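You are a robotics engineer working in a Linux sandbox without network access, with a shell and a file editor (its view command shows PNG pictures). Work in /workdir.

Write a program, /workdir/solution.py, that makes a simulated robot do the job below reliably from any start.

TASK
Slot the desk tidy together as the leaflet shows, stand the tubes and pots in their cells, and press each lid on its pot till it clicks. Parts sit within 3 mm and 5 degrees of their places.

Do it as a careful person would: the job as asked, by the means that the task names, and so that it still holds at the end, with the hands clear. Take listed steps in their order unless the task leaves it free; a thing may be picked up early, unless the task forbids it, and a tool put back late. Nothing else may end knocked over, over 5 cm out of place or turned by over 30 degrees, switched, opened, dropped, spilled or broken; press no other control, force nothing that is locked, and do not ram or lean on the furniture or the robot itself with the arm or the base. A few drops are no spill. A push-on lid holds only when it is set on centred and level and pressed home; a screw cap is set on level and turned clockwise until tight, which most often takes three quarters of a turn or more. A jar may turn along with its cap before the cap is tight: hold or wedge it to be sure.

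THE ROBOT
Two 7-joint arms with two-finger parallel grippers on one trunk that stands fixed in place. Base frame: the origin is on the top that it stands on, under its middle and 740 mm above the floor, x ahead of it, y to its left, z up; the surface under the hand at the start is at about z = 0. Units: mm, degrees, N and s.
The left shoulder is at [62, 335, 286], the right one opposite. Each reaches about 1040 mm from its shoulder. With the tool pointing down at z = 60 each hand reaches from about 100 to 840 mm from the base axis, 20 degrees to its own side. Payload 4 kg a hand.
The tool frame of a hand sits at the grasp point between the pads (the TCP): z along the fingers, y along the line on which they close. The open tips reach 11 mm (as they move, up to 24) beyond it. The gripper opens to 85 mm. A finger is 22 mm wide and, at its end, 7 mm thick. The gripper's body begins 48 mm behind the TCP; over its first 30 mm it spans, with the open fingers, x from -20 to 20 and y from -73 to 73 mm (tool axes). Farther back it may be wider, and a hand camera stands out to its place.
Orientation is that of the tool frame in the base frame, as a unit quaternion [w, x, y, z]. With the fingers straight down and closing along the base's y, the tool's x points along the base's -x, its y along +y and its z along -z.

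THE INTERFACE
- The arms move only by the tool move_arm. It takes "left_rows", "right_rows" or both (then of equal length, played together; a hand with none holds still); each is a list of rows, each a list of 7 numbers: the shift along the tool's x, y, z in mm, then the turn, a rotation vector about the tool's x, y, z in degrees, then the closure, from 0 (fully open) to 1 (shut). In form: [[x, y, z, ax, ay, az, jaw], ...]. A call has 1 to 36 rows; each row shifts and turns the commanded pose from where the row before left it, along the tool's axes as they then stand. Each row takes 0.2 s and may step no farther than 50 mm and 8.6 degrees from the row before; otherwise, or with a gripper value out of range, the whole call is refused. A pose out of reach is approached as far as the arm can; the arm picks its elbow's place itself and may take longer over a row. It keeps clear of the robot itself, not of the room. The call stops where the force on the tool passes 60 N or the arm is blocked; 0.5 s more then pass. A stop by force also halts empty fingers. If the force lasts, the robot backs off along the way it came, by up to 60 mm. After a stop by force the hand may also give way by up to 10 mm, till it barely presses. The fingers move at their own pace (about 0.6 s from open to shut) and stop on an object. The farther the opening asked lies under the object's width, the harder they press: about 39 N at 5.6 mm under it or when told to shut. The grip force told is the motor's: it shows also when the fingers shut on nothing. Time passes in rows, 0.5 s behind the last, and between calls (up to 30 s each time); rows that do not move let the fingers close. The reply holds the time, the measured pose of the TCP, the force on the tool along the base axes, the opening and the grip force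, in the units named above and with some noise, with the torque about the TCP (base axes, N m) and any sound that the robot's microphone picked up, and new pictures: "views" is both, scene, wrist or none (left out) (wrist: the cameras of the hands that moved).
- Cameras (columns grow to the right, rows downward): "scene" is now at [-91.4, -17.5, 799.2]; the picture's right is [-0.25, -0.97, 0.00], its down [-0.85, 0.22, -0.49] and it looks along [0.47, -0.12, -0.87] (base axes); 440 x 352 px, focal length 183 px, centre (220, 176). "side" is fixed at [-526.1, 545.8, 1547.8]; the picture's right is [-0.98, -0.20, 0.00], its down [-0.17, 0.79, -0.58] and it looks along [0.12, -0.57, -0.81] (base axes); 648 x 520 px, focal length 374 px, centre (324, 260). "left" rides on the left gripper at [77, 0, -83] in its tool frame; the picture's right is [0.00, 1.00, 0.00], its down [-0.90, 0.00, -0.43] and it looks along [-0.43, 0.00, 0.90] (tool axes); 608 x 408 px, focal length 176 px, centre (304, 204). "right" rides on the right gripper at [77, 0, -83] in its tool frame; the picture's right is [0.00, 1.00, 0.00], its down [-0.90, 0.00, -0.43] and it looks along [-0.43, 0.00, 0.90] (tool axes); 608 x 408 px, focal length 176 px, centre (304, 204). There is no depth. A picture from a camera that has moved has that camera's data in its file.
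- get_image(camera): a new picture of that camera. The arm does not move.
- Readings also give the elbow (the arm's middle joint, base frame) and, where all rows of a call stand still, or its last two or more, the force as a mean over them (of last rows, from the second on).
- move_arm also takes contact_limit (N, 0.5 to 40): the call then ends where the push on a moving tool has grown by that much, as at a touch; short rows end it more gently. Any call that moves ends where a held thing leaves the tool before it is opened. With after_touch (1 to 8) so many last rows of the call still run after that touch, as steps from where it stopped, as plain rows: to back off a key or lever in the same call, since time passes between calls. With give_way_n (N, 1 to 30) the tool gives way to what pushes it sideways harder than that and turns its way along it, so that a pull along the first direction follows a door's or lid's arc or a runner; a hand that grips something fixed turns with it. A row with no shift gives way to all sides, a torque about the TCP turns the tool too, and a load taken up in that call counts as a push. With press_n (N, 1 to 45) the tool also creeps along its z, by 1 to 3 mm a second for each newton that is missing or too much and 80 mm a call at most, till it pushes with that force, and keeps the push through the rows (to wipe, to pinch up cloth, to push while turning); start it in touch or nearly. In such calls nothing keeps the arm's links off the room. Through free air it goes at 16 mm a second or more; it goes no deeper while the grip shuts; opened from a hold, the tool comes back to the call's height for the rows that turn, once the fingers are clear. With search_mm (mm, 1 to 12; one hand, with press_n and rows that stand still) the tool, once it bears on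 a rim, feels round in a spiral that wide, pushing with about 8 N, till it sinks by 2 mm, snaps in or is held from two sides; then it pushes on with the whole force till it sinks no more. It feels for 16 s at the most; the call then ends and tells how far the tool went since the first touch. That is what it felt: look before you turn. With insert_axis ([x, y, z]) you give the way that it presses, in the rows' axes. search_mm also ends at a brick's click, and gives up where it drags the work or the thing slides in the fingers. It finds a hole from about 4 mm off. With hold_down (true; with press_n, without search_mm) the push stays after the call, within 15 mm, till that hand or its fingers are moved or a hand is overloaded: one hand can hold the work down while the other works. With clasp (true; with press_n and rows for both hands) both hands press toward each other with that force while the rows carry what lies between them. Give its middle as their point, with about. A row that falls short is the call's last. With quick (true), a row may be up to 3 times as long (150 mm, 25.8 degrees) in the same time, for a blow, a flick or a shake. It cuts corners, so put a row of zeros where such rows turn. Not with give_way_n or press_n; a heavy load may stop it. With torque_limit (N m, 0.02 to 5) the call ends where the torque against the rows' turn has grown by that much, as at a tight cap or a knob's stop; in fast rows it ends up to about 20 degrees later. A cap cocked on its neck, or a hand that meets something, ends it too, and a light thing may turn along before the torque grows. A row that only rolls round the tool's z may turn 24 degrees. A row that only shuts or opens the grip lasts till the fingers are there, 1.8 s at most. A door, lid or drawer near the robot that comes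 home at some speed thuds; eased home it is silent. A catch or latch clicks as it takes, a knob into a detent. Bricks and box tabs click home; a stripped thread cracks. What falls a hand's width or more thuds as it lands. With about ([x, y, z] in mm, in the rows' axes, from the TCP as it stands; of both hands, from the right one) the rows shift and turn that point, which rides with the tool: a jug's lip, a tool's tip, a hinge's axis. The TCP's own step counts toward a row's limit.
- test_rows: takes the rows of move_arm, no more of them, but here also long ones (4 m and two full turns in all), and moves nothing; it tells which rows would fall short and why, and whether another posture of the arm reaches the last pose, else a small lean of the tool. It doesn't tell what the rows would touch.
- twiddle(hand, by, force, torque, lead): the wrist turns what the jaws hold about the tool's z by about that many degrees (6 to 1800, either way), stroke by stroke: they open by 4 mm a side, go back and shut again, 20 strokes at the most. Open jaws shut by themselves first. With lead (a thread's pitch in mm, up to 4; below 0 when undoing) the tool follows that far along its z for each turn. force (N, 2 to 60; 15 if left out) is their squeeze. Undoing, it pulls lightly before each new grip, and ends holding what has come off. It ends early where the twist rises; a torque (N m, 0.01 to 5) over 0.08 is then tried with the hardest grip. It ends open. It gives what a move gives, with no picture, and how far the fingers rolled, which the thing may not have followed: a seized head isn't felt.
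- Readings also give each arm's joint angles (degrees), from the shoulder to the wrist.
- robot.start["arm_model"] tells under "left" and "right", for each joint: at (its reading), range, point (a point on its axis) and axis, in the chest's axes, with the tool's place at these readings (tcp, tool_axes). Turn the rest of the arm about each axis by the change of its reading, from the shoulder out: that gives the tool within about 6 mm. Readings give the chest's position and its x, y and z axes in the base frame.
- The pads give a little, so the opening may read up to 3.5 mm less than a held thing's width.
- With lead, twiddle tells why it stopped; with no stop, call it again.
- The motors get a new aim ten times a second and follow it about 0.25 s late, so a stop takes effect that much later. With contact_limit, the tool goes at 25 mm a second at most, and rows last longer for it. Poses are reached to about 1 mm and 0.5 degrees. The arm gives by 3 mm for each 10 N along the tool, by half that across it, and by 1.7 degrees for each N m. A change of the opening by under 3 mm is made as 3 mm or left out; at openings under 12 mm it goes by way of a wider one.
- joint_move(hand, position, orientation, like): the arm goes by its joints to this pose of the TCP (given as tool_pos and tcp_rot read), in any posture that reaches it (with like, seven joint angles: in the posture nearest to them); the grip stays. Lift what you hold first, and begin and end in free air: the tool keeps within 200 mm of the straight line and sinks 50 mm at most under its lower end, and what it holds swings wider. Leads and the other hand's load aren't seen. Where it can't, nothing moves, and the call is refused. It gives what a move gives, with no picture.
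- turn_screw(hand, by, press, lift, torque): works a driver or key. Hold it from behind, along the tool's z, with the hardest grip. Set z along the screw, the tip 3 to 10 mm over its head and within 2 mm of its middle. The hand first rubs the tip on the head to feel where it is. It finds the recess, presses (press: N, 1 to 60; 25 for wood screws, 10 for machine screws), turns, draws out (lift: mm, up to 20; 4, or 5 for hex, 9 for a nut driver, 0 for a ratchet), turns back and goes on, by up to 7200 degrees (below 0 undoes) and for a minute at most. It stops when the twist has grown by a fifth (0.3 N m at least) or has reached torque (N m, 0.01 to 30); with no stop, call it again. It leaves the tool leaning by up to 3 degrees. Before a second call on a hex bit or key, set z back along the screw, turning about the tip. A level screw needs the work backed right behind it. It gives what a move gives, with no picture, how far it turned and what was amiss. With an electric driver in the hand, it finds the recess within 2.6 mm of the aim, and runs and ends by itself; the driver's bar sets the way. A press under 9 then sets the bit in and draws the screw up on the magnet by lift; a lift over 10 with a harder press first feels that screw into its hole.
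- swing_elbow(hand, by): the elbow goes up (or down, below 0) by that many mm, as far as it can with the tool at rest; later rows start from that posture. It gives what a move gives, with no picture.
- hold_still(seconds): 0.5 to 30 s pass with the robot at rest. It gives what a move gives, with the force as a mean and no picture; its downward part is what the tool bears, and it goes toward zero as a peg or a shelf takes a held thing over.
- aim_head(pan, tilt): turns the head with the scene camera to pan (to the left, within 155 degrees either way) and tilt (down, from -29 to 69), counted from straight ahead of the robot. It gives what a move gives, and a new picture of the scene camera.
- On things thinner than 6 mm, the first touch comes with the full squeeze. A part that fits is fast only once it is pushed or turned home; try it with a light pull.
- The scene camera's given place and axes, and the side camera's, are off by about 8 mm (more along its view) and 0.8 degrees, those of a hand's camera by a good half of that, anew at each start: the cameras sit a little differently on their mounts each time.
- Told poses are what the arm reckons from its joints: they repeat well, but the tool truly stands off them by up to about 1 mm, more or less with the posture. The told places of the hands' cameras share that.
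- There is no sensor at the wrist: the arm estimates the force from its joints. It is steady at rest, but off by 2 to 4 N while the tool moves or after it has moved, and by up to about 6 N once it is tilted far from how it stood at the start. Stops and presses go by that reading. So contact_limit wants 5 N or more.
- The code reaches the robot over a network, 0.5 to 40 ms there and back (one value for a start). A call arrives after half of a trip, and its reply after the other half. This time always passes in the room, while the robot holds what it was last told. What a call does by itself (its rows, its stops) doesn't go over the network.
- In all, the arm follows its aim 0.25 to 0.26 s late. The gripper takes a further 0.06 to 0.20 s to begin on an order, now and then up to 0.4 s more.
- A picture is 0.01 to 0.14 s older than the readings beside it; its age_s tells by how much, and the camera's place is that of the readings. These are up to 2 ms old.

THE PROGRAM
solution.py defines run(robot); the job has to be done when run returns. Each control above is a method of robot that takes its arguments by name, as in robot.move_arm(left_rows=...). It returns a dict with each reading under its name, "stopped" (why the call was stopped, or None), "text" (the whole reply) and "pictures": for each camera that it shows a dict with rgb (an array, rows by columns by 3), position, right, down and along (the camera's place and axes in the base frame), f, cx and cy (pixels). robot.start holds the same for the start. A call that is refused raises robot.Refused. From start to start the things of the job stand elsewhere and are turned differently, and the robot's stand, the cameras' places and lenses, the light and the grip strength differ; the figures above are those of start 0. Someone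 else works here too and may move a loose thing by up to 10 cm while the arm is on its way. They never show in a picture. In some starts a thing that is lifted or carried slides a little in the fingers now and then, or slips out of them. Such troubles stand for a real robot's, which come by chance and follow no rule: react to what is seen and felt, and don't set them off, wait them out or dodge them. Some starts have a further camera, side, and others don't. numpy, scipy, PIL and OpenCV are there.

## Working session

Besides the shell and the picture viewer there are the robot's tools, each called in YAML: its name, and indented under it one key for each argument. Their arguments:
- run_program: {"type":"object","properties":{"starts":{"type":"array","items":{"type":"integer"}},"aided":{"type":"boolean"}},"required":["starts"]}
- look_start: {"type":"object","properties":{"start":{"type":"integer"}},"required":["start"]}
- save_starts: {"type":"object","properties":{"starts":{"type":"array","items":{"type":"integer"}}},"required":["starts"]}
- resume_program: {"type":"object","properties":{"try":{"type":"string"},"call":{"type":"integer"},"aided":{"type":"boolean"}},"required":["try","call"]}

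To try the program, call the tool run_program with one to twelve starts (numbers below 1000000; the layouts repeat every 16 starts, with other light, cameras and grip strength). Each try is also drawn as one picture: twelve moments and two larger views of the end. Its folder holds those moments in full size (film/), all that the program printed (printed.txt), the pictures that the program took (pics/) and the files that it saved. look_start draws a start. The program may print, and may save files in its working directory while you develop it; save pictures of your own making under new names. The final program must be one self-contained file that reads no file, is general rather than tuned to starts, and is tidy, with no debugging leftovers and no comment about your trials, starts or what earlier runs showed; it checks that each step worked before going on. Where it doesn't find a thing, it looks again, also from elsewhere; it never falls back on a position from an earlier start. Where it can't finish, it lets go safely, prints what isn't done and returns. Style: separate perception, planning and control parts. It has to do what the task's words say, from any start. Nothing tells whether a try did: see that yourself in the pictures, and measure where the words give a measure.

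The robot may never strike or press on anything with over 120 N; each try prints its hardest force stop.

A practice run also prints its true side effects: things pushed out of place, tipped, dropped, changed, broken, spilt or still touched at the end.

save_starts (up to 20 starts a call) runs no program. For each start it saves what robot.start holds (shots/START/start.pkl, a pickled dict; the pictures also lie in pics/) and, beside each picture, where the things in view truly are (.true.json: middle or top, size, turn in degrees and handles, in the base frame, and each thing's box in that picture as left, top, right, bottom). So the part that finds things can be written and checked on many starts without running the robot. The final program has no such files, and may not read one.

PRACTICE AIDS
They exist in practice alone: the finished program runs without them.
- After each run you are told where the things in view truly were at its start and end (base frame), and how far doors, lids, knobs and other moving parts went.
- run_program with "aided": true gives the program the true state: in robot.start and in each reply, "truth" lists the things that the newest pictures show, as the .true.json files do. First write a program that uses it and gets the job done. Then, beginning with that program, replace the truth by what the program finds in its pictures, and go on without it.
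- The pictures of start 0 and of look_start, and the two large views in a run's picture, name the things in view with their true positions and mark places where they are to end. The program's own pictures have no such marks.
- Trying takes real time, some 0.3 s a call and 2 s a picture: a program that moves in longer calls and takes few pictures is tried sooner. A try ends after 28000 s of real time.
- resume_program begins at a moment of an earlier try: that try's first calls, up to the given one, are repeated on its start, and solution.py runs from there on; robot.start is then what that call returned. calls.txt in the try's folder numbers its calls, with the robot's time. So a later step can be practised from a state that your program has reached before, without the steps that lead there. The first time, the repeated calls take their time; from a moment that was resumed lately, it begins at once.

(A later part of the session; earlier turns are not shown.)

run_program:
  starts: [90,98,99,100,101,102]
  aided: true

```text
start 90: the program ran to its end; ended at 922 s after 662 calls; force stops 0; side effects: none; picture: runs/027_start90/film.png
truly, at the start (base frame, mm): grooved base middle [333.0, 15.0, 8.0], turned -88.0 degrees; sloping panel middle [355.0, 263.0, 43.0], turned -90.0 degrees; sloping panel middle [355.0, 229.0, 43.0], turned -90.0 degrees; sloping panel middle [355.0, 195.0, 43.0], turned -90.0 degrees; sloping panel middle [355.0, 161.0, 43.0], turned -90.0 degrees; low slotted panel middle [436.0, 0.0, 23.0], turned -90.0 degrees; medium slotted panel middle [470.0, 0.0, 30.0], turned -90.0 degrees; tall slotted panel middle [504.0, 0.0, 37.0], turned -90.0 degrees; blue pen tube middle [333.0, -306.0, 56.0], turned -151.0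 degrees; teal pen tube middle [411.0, -260.0, 50.0], turned 49.0 degrees; purple pen tube middle [100.0, 87.0, 44.0], turned -77.0 degrees; red little pot middle [166.0, -59.0, 31.0], turned -156.0 degrees; orange little pot middle [288.0, -179.0, 31.0], turned -42.0 degrees; yellow little pot middle [98.0, -147.0, 31.0], turned 44.0 degrees; red pot lid middle [200.0, 109.0, 13.0], turned 15.0 degrees; orange pot lid middle [383.0, -166.0, 13.0], turned -162.0 degrees
truly, at the end (base frame, mm): grooved base middle [336.0, 14.0, 8.0], turned -88.0 degrees; sloping panel middle [332.0, 98.0, 44.0], turned -88.0 degrees; sloping panel middle [334.0, 42.0, 44.0], turned -88.0 degrees; sloping panel middle [336.0, -14.0, 44.0], turned -88.0 degrees; sloping panel middle [338.0, -70.0, 44.0], turned -88.0 degrees; low slotted panel middle [279.0, 12.0, 32.0], turned -88.0 degrees; medium slotted panel middle [335.0, 13.0, 39.0], turned -88.0 degrees; tall slotted panel middle [391.0, 15.0, 46.0], turned -88.0 degrees; blue pen tube middle [363.0, 72.0, 71.0], turned -99.0 degrees; teal pen tube middle [362.0, 16.0, 65.0], turned 91.0 degrees; purple pen tube middle [366.0, -43.0, 59.0], turned 13.0 degrees; red little pot middle [305.0, 70.0, 46.0], turned -175.0 degrees; orange little pot middle [307.0, 13.0, 46.0], turned 30.0 degrees; yellow little pot middle [309.0, -43.0, 46.0], turned 89.0 degrees; red pot lid middle [305.0, 70.0, 84.0], turned 27.0 degrees; orange pot lid middle [307.0, 13.0, 84.0], turned -160.0 degrees
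off: 1.2 1.1 1.1 1.1 1.4 1.4 1.0 2.0 2.2 1.4 1.5 1.0 1.0 1.5 1.0 -
time 921.8 views 153

start 98: the program ran to its end; ended at 858 s after 585 calls; force stops 0; side effects: none; picture: runs/027_start98/film.png
truly, at the start (base frame, mm): grooved base middle [276.0, -60.0, 8.0], turned 6.0 degrees; sloping panel middle [355.0, 263.0, 43.0], turned -90.0 degrees; sloping panel middle [355.0, 229.0, 43.0], turned -90.0 degrees; sloping panel middle [355.0, 195.0, 43.0], turned -90.0 degrees; sloping panel middle [355.0, 161.0, 43.0], turned -90.0 degrees; low slotted panel middle [436.0, 0.0, 23.0], turned -90.0 degrees; medium slotted panel middle [470.0, 0.0, 30.0], turned -90.0 degrees; tall slotted panel middle [504.0, 0.0, 37.0], turned -90.0 degrees; blue pen tube middle [491.0, -310.0, 56.0], turned -43.0 degrees; teal pen tube middle [460.0, -199.0, 50.0], turned -17.0 degrees; purple pen tube middle [365.0, -253.0, 44.0], turned 57.0 degrees; red little pot middle [122.0, -17.0, 31.0], turned 92.0 degrees; orange little pot middle [361.0, -326.0, 31.0], turned 89.0 degrees; yellow little pot middle [247.0, -200.0, 31.0], turned -170.0 degrees; red pot lid middle [86.0, 116.0, 13.0], turned 68.0 degrees; orange pot lid middle [495.0, 259.0, 13.0], turned 102.0 degrees
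truly, at the end (base frame, mm): grooved base middle [276.0, -60.0, 8.0], turned 5.0 degrees; sloping panel middle [193.0, -68.0, 44.0], turned 5.0 degrees; sloping panel middle [249.0, -63.0, 44.0], turned 5.0 degrees; sloping panel middle [305.0, -58.0, 44.0], turned 5.0 degrees; sloping panel middle [360.0, -53.0, 44.0], turned 5.0 degrees; low slotted panel middle [282.0, -116.0, 32.0], turned 6.0 degrees; medium slotted panel middle [277.0, -60.0, 39.0], turned 5.0 degrees; tall slotted panel middle [272.0, -5.0, 46.0], turned 6.0 degrees; blue pen tube middle [217.0, -38.0, 71.0], turned 33.0 degrees; teal pen tube middle [274.0, -32.0, 65.0], turned 78.0 degrees; purple pen tube middle [329.0, -26.0, 59.0], turned 83.0 degrees; red little pot middle [223.0, -93.0, 46.0], turned 39.0 degrees; orange little pot middle [280.0, -89.0, 46.0], turned 174.0 degrees; yellow little pot middle [335.0, -83.0, 46.0], turned -115.0 degrees; red pot lid middle [223.0, -93.0, 84.0], turned 33.0 degrees; orange pot lid middle [280.0, -89.0, 84.0], turned 48.0 degrees
off: 1.1 1.2 1.3 0.7 1.2 1.0 1.1 1.3 0.5 1.3 0.4 1.9 0.8 0.4 1.9 -
time 858.0 views 135

start 99: the program ran to its end; ended at 860 s after 604 calls; force stops 0; side effects: none; picture: runs/027_start99/film.png
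truly, at the start (base frame, mm): grooved base middle [228.0, -47.0, 8.0], turned 180.0 degrees; sloping panel middle [355.0, 263.0, 43.0], turned -90.0 degrees; sloping panel middle [355.0, 229.0, 43.0], turned -90.0 degrees; sloping panel middle [355.0, 195.0, 43.0], turned -90.0 degrees; sloping panel middle [355.0, 161.0, 43.0], turned -90.0 degrees; low slotted panel middle [436.0, 0.0, 23.0], turned -90.0 degrees; medium slotted panel middle [470.0, 0.0, 30.0], turned -90.0 degrees; tall slotted panel middle [504.0, 0.0, 37.0], turned -90.0 degrees; blue pen tube middle [437.0, -290.0, 56.0], turned 34.0 degrees; teal pen tube middle [333.0, -283.0, 50.0], turned 27.0 degrees; purple pen tube middle [567.0, -289.0, 44.0], turned 119.0 degrees; red little pot middle [197.0, -230.0, 31.0], turned 51.0 degrees; orange little pot middle [405.0, -182.0, 31.0], turned 105.0 degrees; yellow little pot middle [314.0, -198.0, 31.0], turned -47.0 degrees; red pot lid middle [370.0, 84.0, 13.0], turned -100.0 degrees; orange pot lid middle [261.0, 91.0, 13.0], turned 109.0 degrees
truly, at the end (base frame, mm): grooved base middle [228.0, -55.0, 8.0], turned 180.0 degrees; sloping panel middle [312.0, -55.0, 44.0], turned 180.0 degrees; sloping panel middle [256.0, -55.0, 44.0], turned 180.0 degrees; sloping panel middle [200.0, -54.0, 44.0], turned 180.0 degrees; sloping panel middle [144.0, -54.0, 44.0], turned 180.0 degrees; low slotted panel middle [228.0, 1.0, 32.0], turned 180.0 degrees; medium slotted panel middle [227.0, -55.0, 39.0], turned 180.0 degrees; tall slotted panel middle [227.0, -111.0, 46.0], turned 180.0 degrees; blue pen tube middle [283.0, -84.0, 71.0], turned 94.0 degrees; teal pen tube middle [227.0, -82.0, 65.0], turned 127.0 degrees; purple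 pen tube middle [171.0, -82.0, 59.0], turned 169.0 degrees; red little pot middle [284.0, -28.0, 46.0], turned 52.0 degrees; orange little pot middle [228.0, -27.0, 46.0], turned 104.0 degrees; yellow little pot middle [172.0, -27.0, 46.0], turned -58.0 degrees; red pot lid middle [284.0, -28.0, 84.0], turned -120.0 degrees; orange pot lid middle [228.0, -27.0, 84.0], turned 99.0 degrees
off: 0.5 0.5 1.1 1.1 1.0 1.0 0.0 1.4 1.4 1.4 1.0 0.0 0.0 1.0 0.0 -
time 859.5 views 137

start 100: the program ran to its end; ended at 1076 s after 727 calls; force stops 0; side effects: none; picture: runs/027_start100/film.png
truly, at the start (base frame, mm): grooved base middle [170.0, -32.0, 8.0], turned 75.0 degrees; sloping panel middle [355.0, 263.0, 43.0], turned -90.0 degrees; sloping panel middle [355.0, 229.0, 43.0], turned -90.0 degrees; sloping panel middle [355.0, 195.0, 43.0], turned -90.0 degrees; sloping panel middle [355.0, 161.0, 43.0], turned -90.0 degrees; low slotted panel middle [436.0, 0.0, 23.0], turned -90.0 degrees; medium slotted panel middle [470.0, 0.0, 30.0], turned -90.0 degrees; tall slotted panel middle [504.0, 0.0, 37.0], turned -90.0 degrees; blue pen tube middle [572.0, -292.0, 56.0], turned 44.0 degrees; teal pen tube middle [426.0, -278.0, 50.0], turned -140.0 degrees; purple pen tube middle [469.0, -201.0, 44.0], turned 31.0 degrees; red little pot middle [362.0, -192.0, 31.0], turned -88.0 degrees; orange little pot middle [166.0, -218.0, 31.0], turned -76.0 degrees; yellow little pot middle [336.0, -301.0, 31.0], turned 115.0 degrees; red pot lid middle [159.0, 185.0, 13.0], turned -42.0 degrees; orange pot lid middle [328.0, 83.0, 13.0], turned -105.0 degrees
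truly, at the end (base frame, mm): grooved base middle [167.0, -32.0, 8.0], turned 75.0 degrees; sloping panel middle [146.0, -113.0, 44.0], turned 75.0 degrees; sloping panel middle [161.0, -59.0, 44.0], turned 75.0 degrees; sloping panel middle [175.0, -5.0, 44.0], turned 75.0 degrees; sloping panel middle [190.0, 49.0, 44.0], turned 75.0 degrees; low slotted panel middle [222.0, -47.0, 32.0], turned 75.0 degrees; medium slotted panel middle [168.0, -32.0, 39.0], turned 75.0 degrees; tall slotted panel middle [114.0, -17.0, 46.0], turned 75.0 degrees; blue pen tube middle [125.0, -78.0, 71.0], turned 118.0 degrees; teal pen tube middle [141.0, -25.0, 65.0], turned -75.0 degrees; purple pen tube middle [155.0, 28.0, 59.0], turned -72.0 degrees; red little pot middle [181.0, -94.0, 46.0], turned -4.0 degrees; orange little pot middle [196.0, -40.0, 46.0], turned -41.0 degrees; yellow little pot middle [210.0, 14.0, 46.0], turned 170.0 degrees; red pot lid middle [181.0, -94.0, 84.0], turned -57.0 degrees; orange pot lid middle [196.0, -40.0, 84.0], turned -86.0 degrees
off: 0.9 1.3 0.9 1.4 1.2 1.0 1.0 1.4 1.1 1.0 1.6 2.1 1.7 1.6 2.1 -
time 1076.4 views 154

start 101: the program ran to its end; ended at 928 s after 649 calls; force stops 0; side effects: none; picture: runs/027_start101/film.png
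truly, at the start (base frame, mm): grooved base middle [294.0, -75.0, 8.0], turned -80.0 degrees; sloping panel middle [355.0, 213.0, 43.0], turned -90.0 degrees; sloping panel middle [355.0, 179.0, 43.0], turned -90.0 degrees; sloping panel middle [355.0, 145.0, 43.0], turned -90.0 degrees; sloping panel middle [355.0, 111.0, 43.0], turned -90.0 degrees; low slotted panel middle [436.0, -50.0, 23.0], turned -90.0 degrees; medium slotted panel middle [470.0, -50.0, 30.0], turned -90.0 degrees; tall slotted panel middle [504.0, -50.0, 37.0], turned -90.0 degrees; blue pen tube middle [541.0, -334.0, 56.0], turned -15.0 degrees; teal pen tube middle [360.0, -345.0, 50.0], turned -7.0 degrees; purple pen tube middle [72.0, -109.0, 44.0], turned -91.0 degrees; red little pot middle [458.0, -256.0, 31.0], turned 55.0 degrees; orange little pot middle [143.0, -115.0, 31.0], turned -1.0 degrees; yellow little pot middle [201.0, -262.0, 31.0], turned 2.0 degrees; red pot lid middle [172.0, 111.0, 13.0], turned 89.0 degrees; orange pot lid middle [573.0, 230.0, 13.0], turned -156.0 degrees
truly, at the end (base frame, mm): grooved base middle [301.0, -75.0, 8.0], turned -80.0 degrees; sloping panel middle [285.0, 7.0, 44.0], turned -80.0 degrees; sloping panel middle [295.0, -48.0, 44.0], turned -80.0 degrees; sloping panel middle [305.0, -103.0, 44.0], turned -80.0 degrees; sloping panel middle [315.0, -159.0, 44.0], turned -80.0 degrees; low slotted panel middle [245.0, -86.0, 32.0], turned -80.0 degrees; medium slotted panel middle [300.0, -76.0, 39.0], turned -79.0 degrees; tall slotted panel middle [356.0, -66.0, 46.0], turned -80.0 degrees; blue pen tube middle [318.0, -15.0, 71.0], turned 36.0 degrees; teal pen tube middle [328.0, -71.0, 65.0], turned 43.0 degrees; purple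 pen tube middle [339.0, -126.0, 59.0], turned -50.0 degrees; red little pot middle [263.0, -25.0, 46.0], turned 95.0 degrees; orange little pot middle [274.0, -81.0, 46.0], turned 9.0 degrees; yellow little pot middle [283.0, -136.0, 46.0], turned -27.0 degrees; red pot lid middle [263.0, -25.0, 84.0], turned 90.0 degrees; orange pot lid middle [274.0, -81.0, 84.0], turned 113.0 degrees
off: 1.7 1.4 1.1 1.5 0.7 1.4 1.5 1.0 1.0 0.9 0.8 1.3 1.0 0.8 1.3 -
time 928.1 views 148

start 102: the program ran to its end; ended at 977 s after 696 calls; force stops 0; side effects: none; picture: runs/027_start102/film.png
truly, at the start (base frame, mm): grooved base middle [231.0, -17.0, 8.0], turned 109.0 degrees; sloping panel middle [355.0, 263.0, 43.0], turned -90.0 degrees; sloping panel middle [355.0, 229.0, 43.0], turned -90.0 degrees; sloping panel middle [355.0, 195.0, 43.0], turned -90.0 degrees; sloping panel middle [355.0, 161.0, 43.0], turned -90.0 degrees; low slotted panel middle [436.0, 0.0, 23.0], turned -90.0 degrees; medium slotted panel middle [470.0, 0.0, 30.0], turned -90.0 degrees; tall slotted panel middle [504.0, 0.0, 37.0], turned -90.0 degrees; blue pen tube middle [472.0, -148.0, 56.0], turned 179.0 degrees; teal pen tube middle [443.0, -288.0, 50.0], turned 177.0 degrees; purple pen tube middle [351.0, -197.0, 44.0], turned 154.0 degrees; red little pot middle [242.0, -184.0, 31.0], turned -29.0 degrees; orange little pot middle [455.0, -227.0, 31.0], turned 91.0 degrees; yellow little pot middle [352.0, -272.0, 31.0], turned -130.0 degrees; red pot lid middle [32.0, 148.0, 13.0], turned 63.0 degrees; orange pot lid middle [482.0, 302.0, 13.0], turned -156.0 degrees
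truly, at the end (base frame, mm): grooved base middle [228.0, -18.0, 8.0], turned 109.0 degrees; sloping panel middle [256.0, -97.0, 44.0], turned 109.0 degrees; sloping panel middle [238.0, -44.0, 44.0], turned 109.0 degrees; sloping panel middle [220.0, 9.0, 44.0], turned 109.0 degrees; sloping panel middle [201.0, 62.0, 44.0], turned 109.0 degrees; low slotted panel middle [282.0, 1.0, 32.0], turned 109.0 degrees; medium slotted panel middle [229.0, -17.0, 39.0], turned 109.0 degrees; tall slotted panel middle [176.0, -36.0, 46.0], turned 109.0 degrees; blue pen tube middle [220.0, -80.0, 71.0], turned -153.0 degrees; teal pen tube middle [203.0, -28.0, 65.0], turned -124.0 degrees; purple pen tube middle [183.0, 26.0, 59.0], turned -127.0 degrees; red little pot middle [272.0, -62.0, 46.0], turned -80.0 degrees; orange little pot middle [255.0, -8.0, 46.0], turned 130.0 degrees; yellow little pot middle [236.0, 44.0, 46.0], turned -82.0 degrees; red pot lid middle [272.0, -62.0, 84.0], turned 22.0 degrees; orange pot lid middle [255.0, -8.0, 84.0], turned 152.0 degrees
off: 0.9 1.1 1.3 0.8 1.0 1.4 1.3 0.3 1.7 0.3 0.7 1.0 0.3 0.7 1.0 -
time 977.1 views 140
```

```bash
cd /workdir/dev; for s in 90 98 99 100 101 102; do echo "== $s"; grep -E "retry|DROP|missed|fell short|TROUBLE|shifted|straightened|searched|refound|PINCH|DRAG" ../runs/027_start$s/log.txt | cut -c1-170; done
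```

```text
== 90
444 v83   shifted [365.1 -40.2 105. ] F[-0.2  0.2  1.4] op42.9  [ 0.8  1.5 -0. ]
464 v84   shifted [364.9 -41.2 105.4] F[1.  1.  1.7] op42.9  [ 0.4 -1.3 -0. ]
482 v85   shifted [366.1 -42.5 105.7] F[-0.2 -0.1  0.9] op42.6  [ 0.2 -1.4 -0. ]
539 v92   shifted [363.2  16.6 110.9] F[ 0.3  2.6 -1. ] op43.3  [ 1.6  0.8 -0. ]
555 v93   shifted [361.8  16.4 110.9] F[-0.8  0.  -0.3] op43.3  [-1.2 -0.1 -0. ]
606 v100   shifted [362.1  71.6 115.8] F[1.  0.5 0. ] op43.3  [ 1.7 -0.3 -0. ]
704 v115   missed [  97.3 -147.6   73. ] F[ 3.4 -0.5  3.6] op58.5 
720 v120   searched yellow pot 0.52 [  21.9 -132.6    0. ] 0 err[0.1 0.6 0. ] tilt0
746 v124   searched yellow pot 0.57 [  21.6 -132.6    0. ] 0 err[0.4 0.6 0. ] tilt0
789 v130   shifted [309.4 -42.7  87.1] F[-1.1 -0.2  3.1] op43.3  [-1.4  0.7 -0. ]
== 98
485 v80   shifted [329.2 -25.7 104.6] F[-0.3 -3.3  0.8] op42.7  [-1.4  1.6  0. ]
602 v99   shifted [222.7 -93.3  87.4] F[ 0.8 -1.6  3.5] op42.7  [-1.2  0.7 -0. ]
658 v106   shifted [279.2 -87.8  87.1] F[-2.9 -0.5  0.1] op43.2  [-1.3  0.6 -0. ]
== 99
455 v80   shifted [172.8 -83.9 103.2] F[-1.9 -1.2  1.7] op42.8  [ 2.4 -0.6 -0. ]
475 v81   shifted [171.5 -83.8 103.3] F[ 0.4 -2.   0.5] op42.8  [-1.7  0.4 -0. ]
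568 v94   shifted [284.  -84.  113.7] F[-1.2 -0.7  1.2] op43.5  [ 1.2 -0.  -0. ]
744 v118   shifted [286.2 -28.8 106.3] F[ 2.  -0.2 -1.3] op14.8  [ 1.2 -0.7 -0. ]
762 v119   shifted [284.9 -29.9 106.4] F[ 1.7 -1.7 -1. ] op14.8  [-1.3 -0.6 -0. ]
== 100
547 v83   shifted [155.8  28.1  96.1] F[-0.1  2.   0.6] op42.9  [-2.  -0.7  0. ]
656 v96   shifted [125.  -79.5 114.8] F[0.4 1.3 0.8] op42.9  [-1.4 -0.7 -0. ]
708 v103   shifted [178.2 -94.8  87.7] F[0.2 1.5 2.8] op42.9  [-0.5 -1.6 -0. ]
770 v110   shifted [195.  -41.4  88.2] F[-2.2  2.  -1.7] op43.7  [ 1.1  0.9 -0. ]
866 v122   shifted [180.8 -92.8 109.8] F[1.7 0.7 2.6] op14.3  [ 1.8  1.8 -0. ]
884 v125   missed [327.4  82.4  38.2] F[0.  2.  1.9] op28.3 
914 v130   searched orange pot lid 0.58 [321.5 -15.8   0. ] 0 err[-0.5 -0.2  0. ] tilt0
941 v135   searched orange pot lid 0.57 [321.  -15.9   0. ] 0 err[-0.  -0.1  0. ] tilt0
984 v140   shifted [194.8 -39.8 108.3] F[-0.4  0.   1.7] op14.8  [-0.4  1.9 -0. ]
1051 v146   shifted [209.4  12.8 106.6] F[-1.7 -0.6 -2.5] op14.3  [-0.3 -1.4 -0. ]
== 101
435 v80   shifted [ 338.5 -125.4  105.6] F[ 0.5 -0.8  1.6] op43.2  [ 0.9  1.4 -0. ]
523 v93   shifted [318.2 -14.3 115.2] F[ 0.3 -0.9  0.4] op43.2  [-0.7  1.  -0. ]
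626 v106   shifted [272.7 -79.1  88. ] F[-1.2  1.5  2.1] op43.2  [-0.5  1.4 -0. ]
717 v118   shifted [262.9 -24.1 108.5] F[-1.5  0.1  2.6] op14.8  [-0.2  1.4 -0. ]
736 v121   missed [572.6 228.3  38.4] F[-0.5  1.8  0. ] op28.4 
766 v126   searched orange pot lid 0.38 [657.  201.2   0. ] 0 err[1.  0.8 0. ] tilt0
797 v130   searched orange pot lid 0.35 [657.4 201.3   0. ] 0 err[0.6 0.7 0. ] tilt0
857 v135   shifted [271.  -82.5 107.9] F[-0.7  0.5  0.7] op14.4  [ 3.1  1.8 -0. ]
== 102
512 v80   shifted [183.   25.7 104.9] F[-0.1 -0.6 -0.2] op42.5  [-2.2 -2.3  0. ]
614 v93   shifted [219.2 -79.8 115.4] F[-1.7  0.9 -0.3] op43.2  [-1.9  0.6 -0. ]
630 v94   shifted [221.3 -78.8 115.4] F[-1.5  1.4  0.2] op43.2  [ 1.2  0.5 -0. ]
647 v95   shifted [219.9 -80.  115.3] F[-1.   0.8  0.8] op43.2  [-1.  -0.6 -0. ]
709 v102   shifted [272.2 -61.2  87.5] F[ 0.1 -0.5  1.1] op42.8  [-1.3 -0.9 -0. ]
805 v115   shifted [236.   44.3  88.2] F[-1.3 -1.  -0.4] op43.2  [-1.5  0.2 -0. ]
902 v126   shifted [253.8  -7.8 105.7] F[ 0.  -0.8 -0.1] op15.0  [-2.4 -0.5 -0. ]
952 v132   shifted [236.1  42.9 106. ] F[-0.1 -0.5 -0.3] op15.0  [-0.4 -1.6 -0. ]
```

View /workdir/runs/027_start100/film.png

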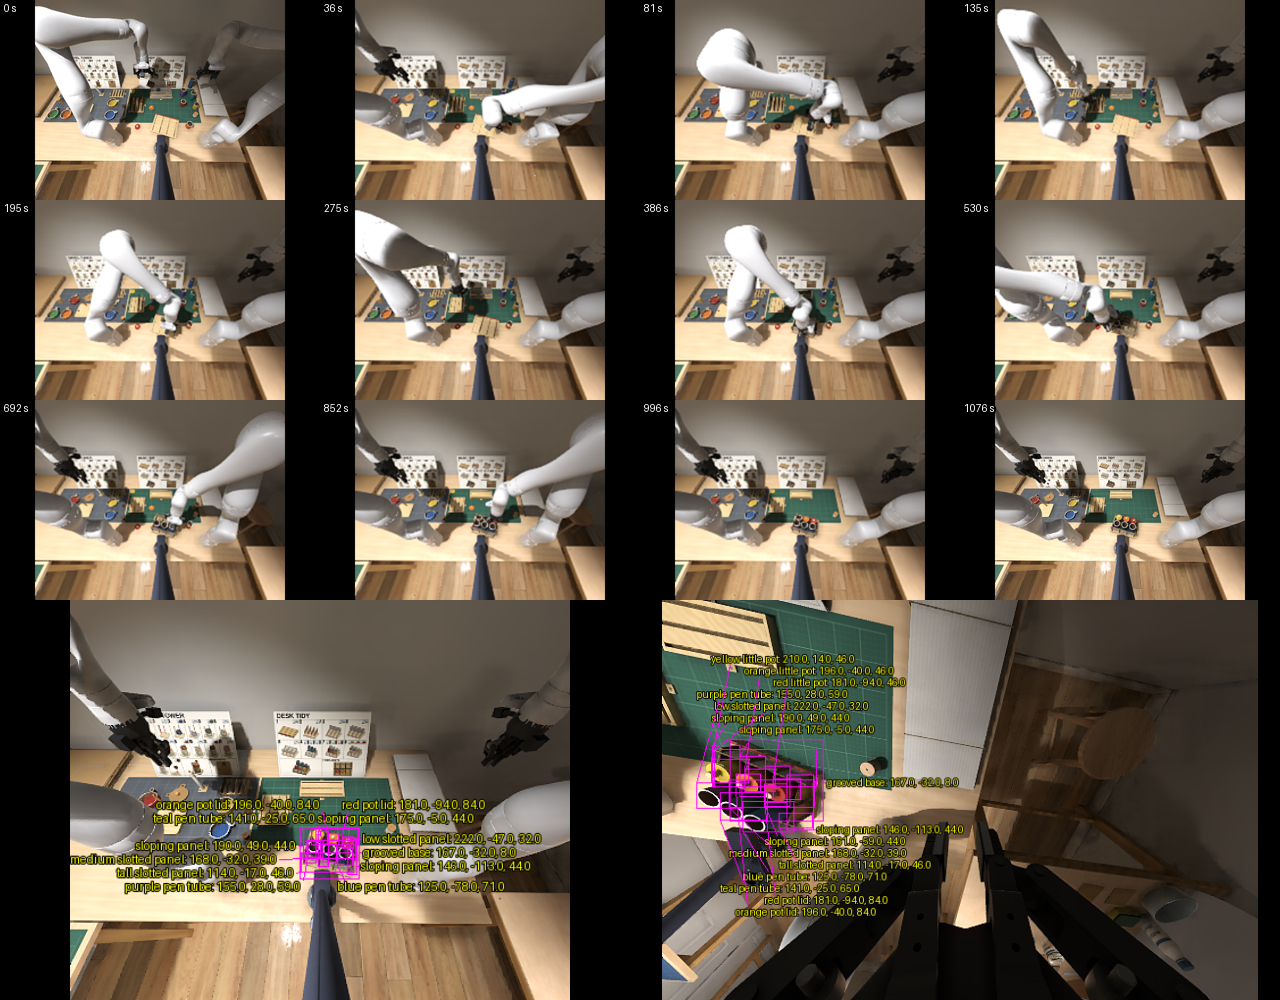

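```bash
cd /workdir/dev; ./final.sh; python3 lint.py; cp ../solution.py /tmp/clean_027.py; cp -r src /tmp/src_027; sed -n 1,390p ../solution.py
```

```text
2583 solution.py
"""Assembles the desk tidy: panels into the base, tubes and pots into their cells, lids on the pots.

Units are mm, degrees and N.  A hand's heading is the compass direction in which its camera looks
when the fingers point down.  The base's own axes are u (across the grooves) and v (along them,
away from the red edge).
"""
import contextlib
import itertools
import math
from dataclasses import dataclass, field, replace
from functools import lru_cache, partial
from operator import attrgetter, itemgetter

import cv2
import numpy as np
from scipy.ndimage import gaussian_filter1d
from scipy.optimize import least_squares
from scipy.spatial import ConvexHull, KDTree
from scipy.spatial.transform import Rotation

# ======================================================================================
# Geometry
# ======================================================================================

DOWN = np.diag([-1.0, 1.0, -1.0])
UP = np.array([0.0, 0.0, 1.0])

first = itemgetter(0)
by_cost = attrgetter("cost")
by_sureness = attrgetter("sureness")


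def wrap(angle):
    return (angle + 180.0) % 360.0 - 180.0


def turn(vector):
    return Rotation.from_rotvec(vector, degrees=True).as_matrix()


def turn_vector(matrix):
    return Rotation.from_matrix(matrix).as_rotvec(degrees=True)


def shortest_turn(start, end):
    return Rotation.align_vectors([end], [start])[0].as_matrix()


def about_z(angle):
    c, s = math.cos(math.radians(angle)), math.sin(math.radians(angle))
    return np.array([[c, -s, 0.0], [s, c, 0.0], [0.0, 0.0, 1.0]])


def bearing(vector):
    return math.degrees(math.atan2(vector[1], vector[0]))


def unit(vectors):
    return vectors / np.maximum(np.linalg.norm(vectors, axis=-1, keepdims=True), 1e-9)


@dataclass
class Pose:
    """A rigid frame: its origin and its axes (columns)."""
    pos: np.ndarray
    rot: np.ndarray

    def __post_init__(self):
        self.pos = np.array(self.pos, float)

    def __matmul__(self, other):
        return Pose(self.apply(other.pos), self.rot @ other.rot)

    def apply(self, points):
        return np.asarray(points, float) @ self.rot.T + self.pos

    def local(self, points):
        return (np.asarray(points, float) - self.pos) @ self.rot

    def inverse(self):
        return Pose(-self.pos @ self.rot, self.rot.T)

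    def shifted(self, by):
        return Pose(self.pos + by, self.rot)

    def at_height(self, z):
        return Pose([self.pos[0], self.pos[1], z], self.rot)

    def nudged(self, six):
        """The frame after a shift and a turn in its own axes."""
        return self @ Pose(six[:3], turn(six[3:]))

    @property
    def yaw(self):
        return bearing(self.rot[:, 0])

    @property
    def tilt(self):
        return math.degrees(math.acos(np.clip(self.rot[2, 2], -1.0, 1.0)))

    @property
    def heading(self):
        return bearing(self.rot[:, 1]) - 90.0


def level(x, y, z, yaw=0.0):
    return Pose([x, y, z], about_z(yaw))


def spun(pose, angle):
    return pose @ level(0.0, 0.0, 0.0, angle)


def pointing_down(pos, heading, lean=0.0):
    """A tool pose with the fingers down, leaning toward the heading by so many degrees."""
    return Pose(pos, about_z(heading) @ turn([0.0, -lean, 0.0]) @ DOWN)


class Solid:
    """The convex hull of some points."""

    def __init__(self, points):
        planes = np.unique(ConvexHull(points).equations.round(4), axis=0)
        self.normals, self.offsets = planes[:, :3], planes[:, 3]

    def entry(self, eye, points, margin=0.0):
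        """At what share of the way to each point a ray from the eye meets the solid, grown by the margin."""
        outside = self.normals @ eye + self.offsets - margin
        closing = (eye - points) @ self.normals.T
        crossing = outside / np.where(np.abs(closing) < 1e-9, 1e-9, closing)
        enter = np.where(closing > -1e-9, crossing, 0.0).max(-1)
        return np.where(enter < np.where(closing > -1e-9, np.inf, crossing).min(-1), enter, np.inf)

    def hides(self, eye, points, margin=0.0):
        return self.entry(eye, points, margin) < 1.0


def circle(radius, z, count=24):
    angle = np.arange(count) * 2 * np.pi / count
    return np.stack([radius * np.cos(angle), radius * np.sin(angle), np.full(count, float(z))], -1)


def cylinder(radius, low, high, count=32):
    return np.r_[circle(radius, low, count), circle(radius, high, count)]


def block(half, top):
    return np.array(list(itertools.product((-half[0], half[0]), (-half[1], half[1]), (0.0, top))))


def apart(one, other):
    """How far two poses are apart as seen from above."""
    return float(np.linalg.norm(one.pos[:2] - other.pos[:2]))


# ======================================================================================
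# The hand, in the tool's frame
# ======================================================================================

FULL_OPENING = 85.0
CAMERA_MOUNT = Pose([77.0, 0.0, -82.6], np.array([[0.0, 1.0, 0.0], [-0.9026, 0.0, -0.4305],
                                                  [-0.4305, 0.0, 0.9026]]).T)
CAMERA_AND_WRIST = np.array([[[30, -25, -125], [97, 25, -72]], [[-48, -48, -360], [48, 48, -200]]], float)


def tip_reach(opening):
    """How far the finger tips stand beyond the TCP."""
    return float(np.interp(opening, [0, 20, 45, 55, 70, 85], [24.3, 24.2, 22.0, 20.2, 16.5, 11.0]))


@lru_cache(maxsize=64)
def gripper_boxes(opening):
    """The gripper as boxes, each given by two opposite corners."""
    tip, gap = tip_reach(opening), opening / 2
    boxes = [[[-20, -42, -100], [20, 42, -48]], [[-38, -38, -200], [38, 38, -90]], [[-56, -18, -125], [-30, 18, -77]]]
    spans = [(11, gap, gap + 7.5, tip - 7, tip), (11, gap, gap + 12.5, tip - 42, tip - 7),
             (14, gap, gap + 33, tip - 54, tip - 42)]
    inner, outer = np.linspace(gap, 5, 5), np.linspace(gap + 33, 63 + 0.12 * opening, 5)
    z = np.linspace(tip - 54, -90, 5)
    spans += [(19.5, inner[i], outer[i], z[i], z[i - 1]) for i in range(1, 5)]
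    boxes += [[[-x, side * y0, z0], [x, side * y1, z1]] for x, y0, y1, z0, z1 in spans for side in (-1, 1)]
    return np.array(boxes, float)


# ======================================================================================
# The kit, as the leaflet shows it
# ======================================================================================

PITCH = 56.0
BOARD = 4.0
NOTCH = 4.6
FLUTE = 7.6
BASE_HALF = (100.0, 75.5)
BASE_TOP = 15.0
FRONT_STRIPE = 72.0
GROOVE_FLOOR = 7.0
GROOVE_HALF = (3.3, 68.5)
GROOVES = (-1.5 * PITCH, -0.5 * PITCH, 0.5 * PITCH, 1.5 * PITCH)
RACK_PITCH = 34.0
RACK_TOP = 14.0
RACK_FLOOR = 6.0
LEAFLET_FOOT, LEAFLET_SLOPE, LEAFLET_SPANS = 75.0, 1.3, ((-220, 220), (385, 820))
WALL = 255.0
CUP_RADIUS = 22.0
CUP_BORE = 18.5
LID_DISC = 11.0
KNOB_RADIUS = 7.1
PLUG = 6.0
COLOURS = {"purple": (280.0, 48.0, 0.12), "teal": (180.0, 22.0, 0.39), "blue": (216.0, 17.0, 0.33),
           "yellow": (52.0, 15.0, 0.33), "orange": (25.0, 11.0, 0.33), "red": (3.0, 12.0, 0.33)}


@dataclass(eq=False)
class Part:
    """A part's frame lies in the middle of its underside; `home` is that frame in the base's.

    Each kind gives the `corners` of its hull, points `filling` its coloured body and the `outline` of its top."""
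    name: str
    home: Pose
    height: float

    @property
    def middle(self):
        return self.height / 2 * UP

    def turned_over(self, pose):
        """The pose in which the part takes up the same room with its top and its foot swapped."""
        return pose @ Pose(2.0 * self.filling().mean(0) * UP, turn([0.0, 180.0, 0.0]))


def upper_face(pose):
    """Toward which end of its x a lying or leaning panel has its upper face: 1 or -1."""
    return math.copysign(1.0, pose.rot[2, 0])


@dataclass(eq=False)
class Panel(Part):
    """Its x is across the board, its y along it and uphill; `height` is that of its middle.

    The corrugation that shows in its top edge runs along x = `zigzag`.  A notch is given by its y
    and the heights between which it runs; `shade` is how much browner than wood its faces are."""
    half_length: float
    slope: float
    zigzag: float
    notches: list
    shade: tuple
    width = BOARD

    def top(self, y):
        return self.height + self.slope * y

    def corners(self):
        return np.array([[x, y, z] for x in (-BOARD / 2, BOARD / 2) for y in (-self.half_length, self.half_length)
                         for z in (0.0, self.top(y))])

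    def border(self, grown=0.0):
        """The corners of its middle plane, in order round it."""
        ends = self.half_length + grown
        return np.array([[0.0, -ends, -grown], [0.0, -ends, self.top(-ends) + grown],
                         [0.0, ends, self.top(ends) + grown], [0.0, ends, -grown]])

    def filling(self):
        front_low, front_high, back_high, back_low = self.border(-4.0)
        return np.linspace(np.linspace(front_low, front_high, 3), np.linspace(back_low, back_high, 3), 7).reshape(-1, 3)

    def outline(self):
        return np.array([[x, y, self.top(y)] for x in (-BOARD / 2, BOARD / 2)
                         for y in np.linspace(-self.half_length, self.half_length, round(self.half_length / 2.5))])

    def stood_up(self, pose):
        """The pose turned about the panel's foot till it no longer leans."""
        return pose.nudged([0, 0, 0, 0, math.degrees(math.atan2(pose.rot[2, 0], pose.rot[2, 2])), 0])

    def laid_flat(self, pose, z):
        """The pose turned the shortest way till the panel lies flat, with its middle at the height z."""
        axes = shortest_turn(pose.rot[:, 0], upper_face(pose) * UP) @ pose.rot
        return Pose([*pose.apply(self.middle)[:2], z], axes) @ level(*-self.middle)


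@dataclass(eq=False)
class Cup(Part):
    """A tube, which is open at both ends, or a pot.

    Its colour is a hue, how far the light may shift that, and the least saturation."""
    colour: tuple
    width = 2 * CUP_RADIUS

    def corners(self):
        return cylinder(CUP_RADIUS, 0.0, self.height, 12)

    def filling(self):
        return np.concatenate([circle(CUP_RADIUS - 3.0, z, 6) for z in np.linspace(4.0, self.height - 4.0, 4)])

    def outline(self):
        return circle(CUP_RADIUS, self.height, 32)


@dataclass(eq=False)
class Lid(Part):
    colour: tuple
    pot: Cup
    width = 2 * KNOB_RADIUS

    def corners(self):
        return np.r_[cylinder(CUP_RADIUS, PLUG, LID_DISC, 12), circle(KNOB_RADIUS, self.height, 6)]

    def filling(self):
        return np.concatenate([circle(radius, (PLUG + LID_DISC) / 2, 10) for radius in (15.0, CUP_RADIUS - 1.5)])

    def outline(self):
        return np.r_[circle(CUP_RADIUS, LID_DISC), circle(KNOB_RADIUS, self.height, 8)]


SLOPING = [Panel(f"sloping panel {number}", level(u, 0.0, GROOVE_FLOOR), 56.0, 68.0, 0.25, -0.7,
                 [(-PITCH, 25.0, 38.0), (0.0, 32.0, 52.0), (PITCH, 39.0, 66.0)], (0.07, 0.8))
           for number, u in enumerate(GROOVES, 1)]
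SLOTTED = [Panel(f"{name} slotted panel", level(0.0, row * PITCH, BASE_TOP, 90.0), height, 96.0, 0.0, 0.6,
                 [(u, 0.0, height / 2) for u in GROOVES], (-0.75, -0.15))
           for name, row, height in (("tall", 1, 62.0), ("medium", 0, 48.0), ("low", -1, 34.0))]
TUBES = [Cup(f"{name} tube", level(column * PITCH, PITCH / 2, BASE_TOP), height, COLOURS[name])
         for name, column, height in (("purple", 1, 88.0), ("teal", 0, 100.0), ("blue", -1, 112.0))]
POTS = [Cup(f"{name} pot", level(column * PITCH, -PITCH / 2, BASE_TOP), 62.0, COLOURS[name])
        for name, column in (("red", -1), ("orange", 0), ("yellow", 1))]
LIDS = [Lid(f"{pot.name} lid", pot.home.shifted((pot.height - PLUG) * UP), 26.0, pot.colour, pot) for pot in POTS]
STEPS = [SLOPING, *([panel] for panel in SLOTTED), TUBES, POTS, LIDS]
PARTS = [part for step in STEPS for part in step]


@dataclass(eq=False)
class Rack:
    """A tray with a row of panels along its x."""
    name: str
    half: tuple
    panels: list

    def seat(self, panel):
        return level(RACK_PITCH * (self.panels.index(panel) - (len(self.panels) - 1) / 2), 0.0, RACK_FLOOR)


RACKS = [Rack("rack of sloping panels", (63.3, 76.6), SLOPING),
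         Rack("rack of slotted panels", (46.0, 104.6), SLOTTED[::-1])]


@dataclass
class Scene:
    """What is known of the table: loose parts have a pose on it, fitted ones a pose in the base's frame.

    The grid of panels has some play in the base.  Once it is complete, `base` goes by the grid, and `play`
    is the base's own pose in that frame.
    `bumps` are points where the fingers have lately been stopped or have found no hold."""
    base: Pose = None
    racks: dict = field(default_factory=dict)
    loose: dict = field(default_factory=dict)
    fitted: dict = field(default_factory=dict)
    bumps: list = field(default_factory=list)
    play: Pose = field(default_factory=partial(level, 0.0, 0.0, 0.0))

    def poses(self, but=()):
        poses = {**self.loose, **{part: self.base @ pose for part, pose in self.fitted.items()}}
        return {part: pose for part, pose in poses.items() if part not in but}

    def place(self, part):
        """Where a part belongs on the base itself."""
        return self.play @ part.home

    def seat(self, panel):
        """Where a panel stands in its rack."""
        return next(pose @ rack.seat(panel) for rack, pose in self.racks.items() if panel in rack.panels)

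    def leaflets(self):
        """The corners of the wedges that the leaflets take up, leaning back behind the slotted panels."""
        section = ((-12.0, 0.0), (200.0, 0.0), (190.0, 200.0 * LEAFLET_SLOPE))
        return [self.racks[RACKS[1]].apply([[LEAFLET_FOOT + back, y, z] for y in span for back, z in section])
                for span in LEAFLET_SPANS]

    def trays(self, top=BASE_TOP):
        """The corners of the base and of the racks."""
        racks = [pose.apply(block(rack.half, top)) for rack, pose in self.racks.items()]
        return [self.base.apply(block(BASE_HALF, top)), *racks]

    def solids(self, but=()):
        return [Solid(pose.apply(part.corners())) for part, pose in self.poses(but).items()]


# ======================================================================================
# Perception: pictures and the fitting of edges
# ======================================================================================

class View:
    """A picture of a hand's camera, with the pose of the tool at which it was taken."""
```

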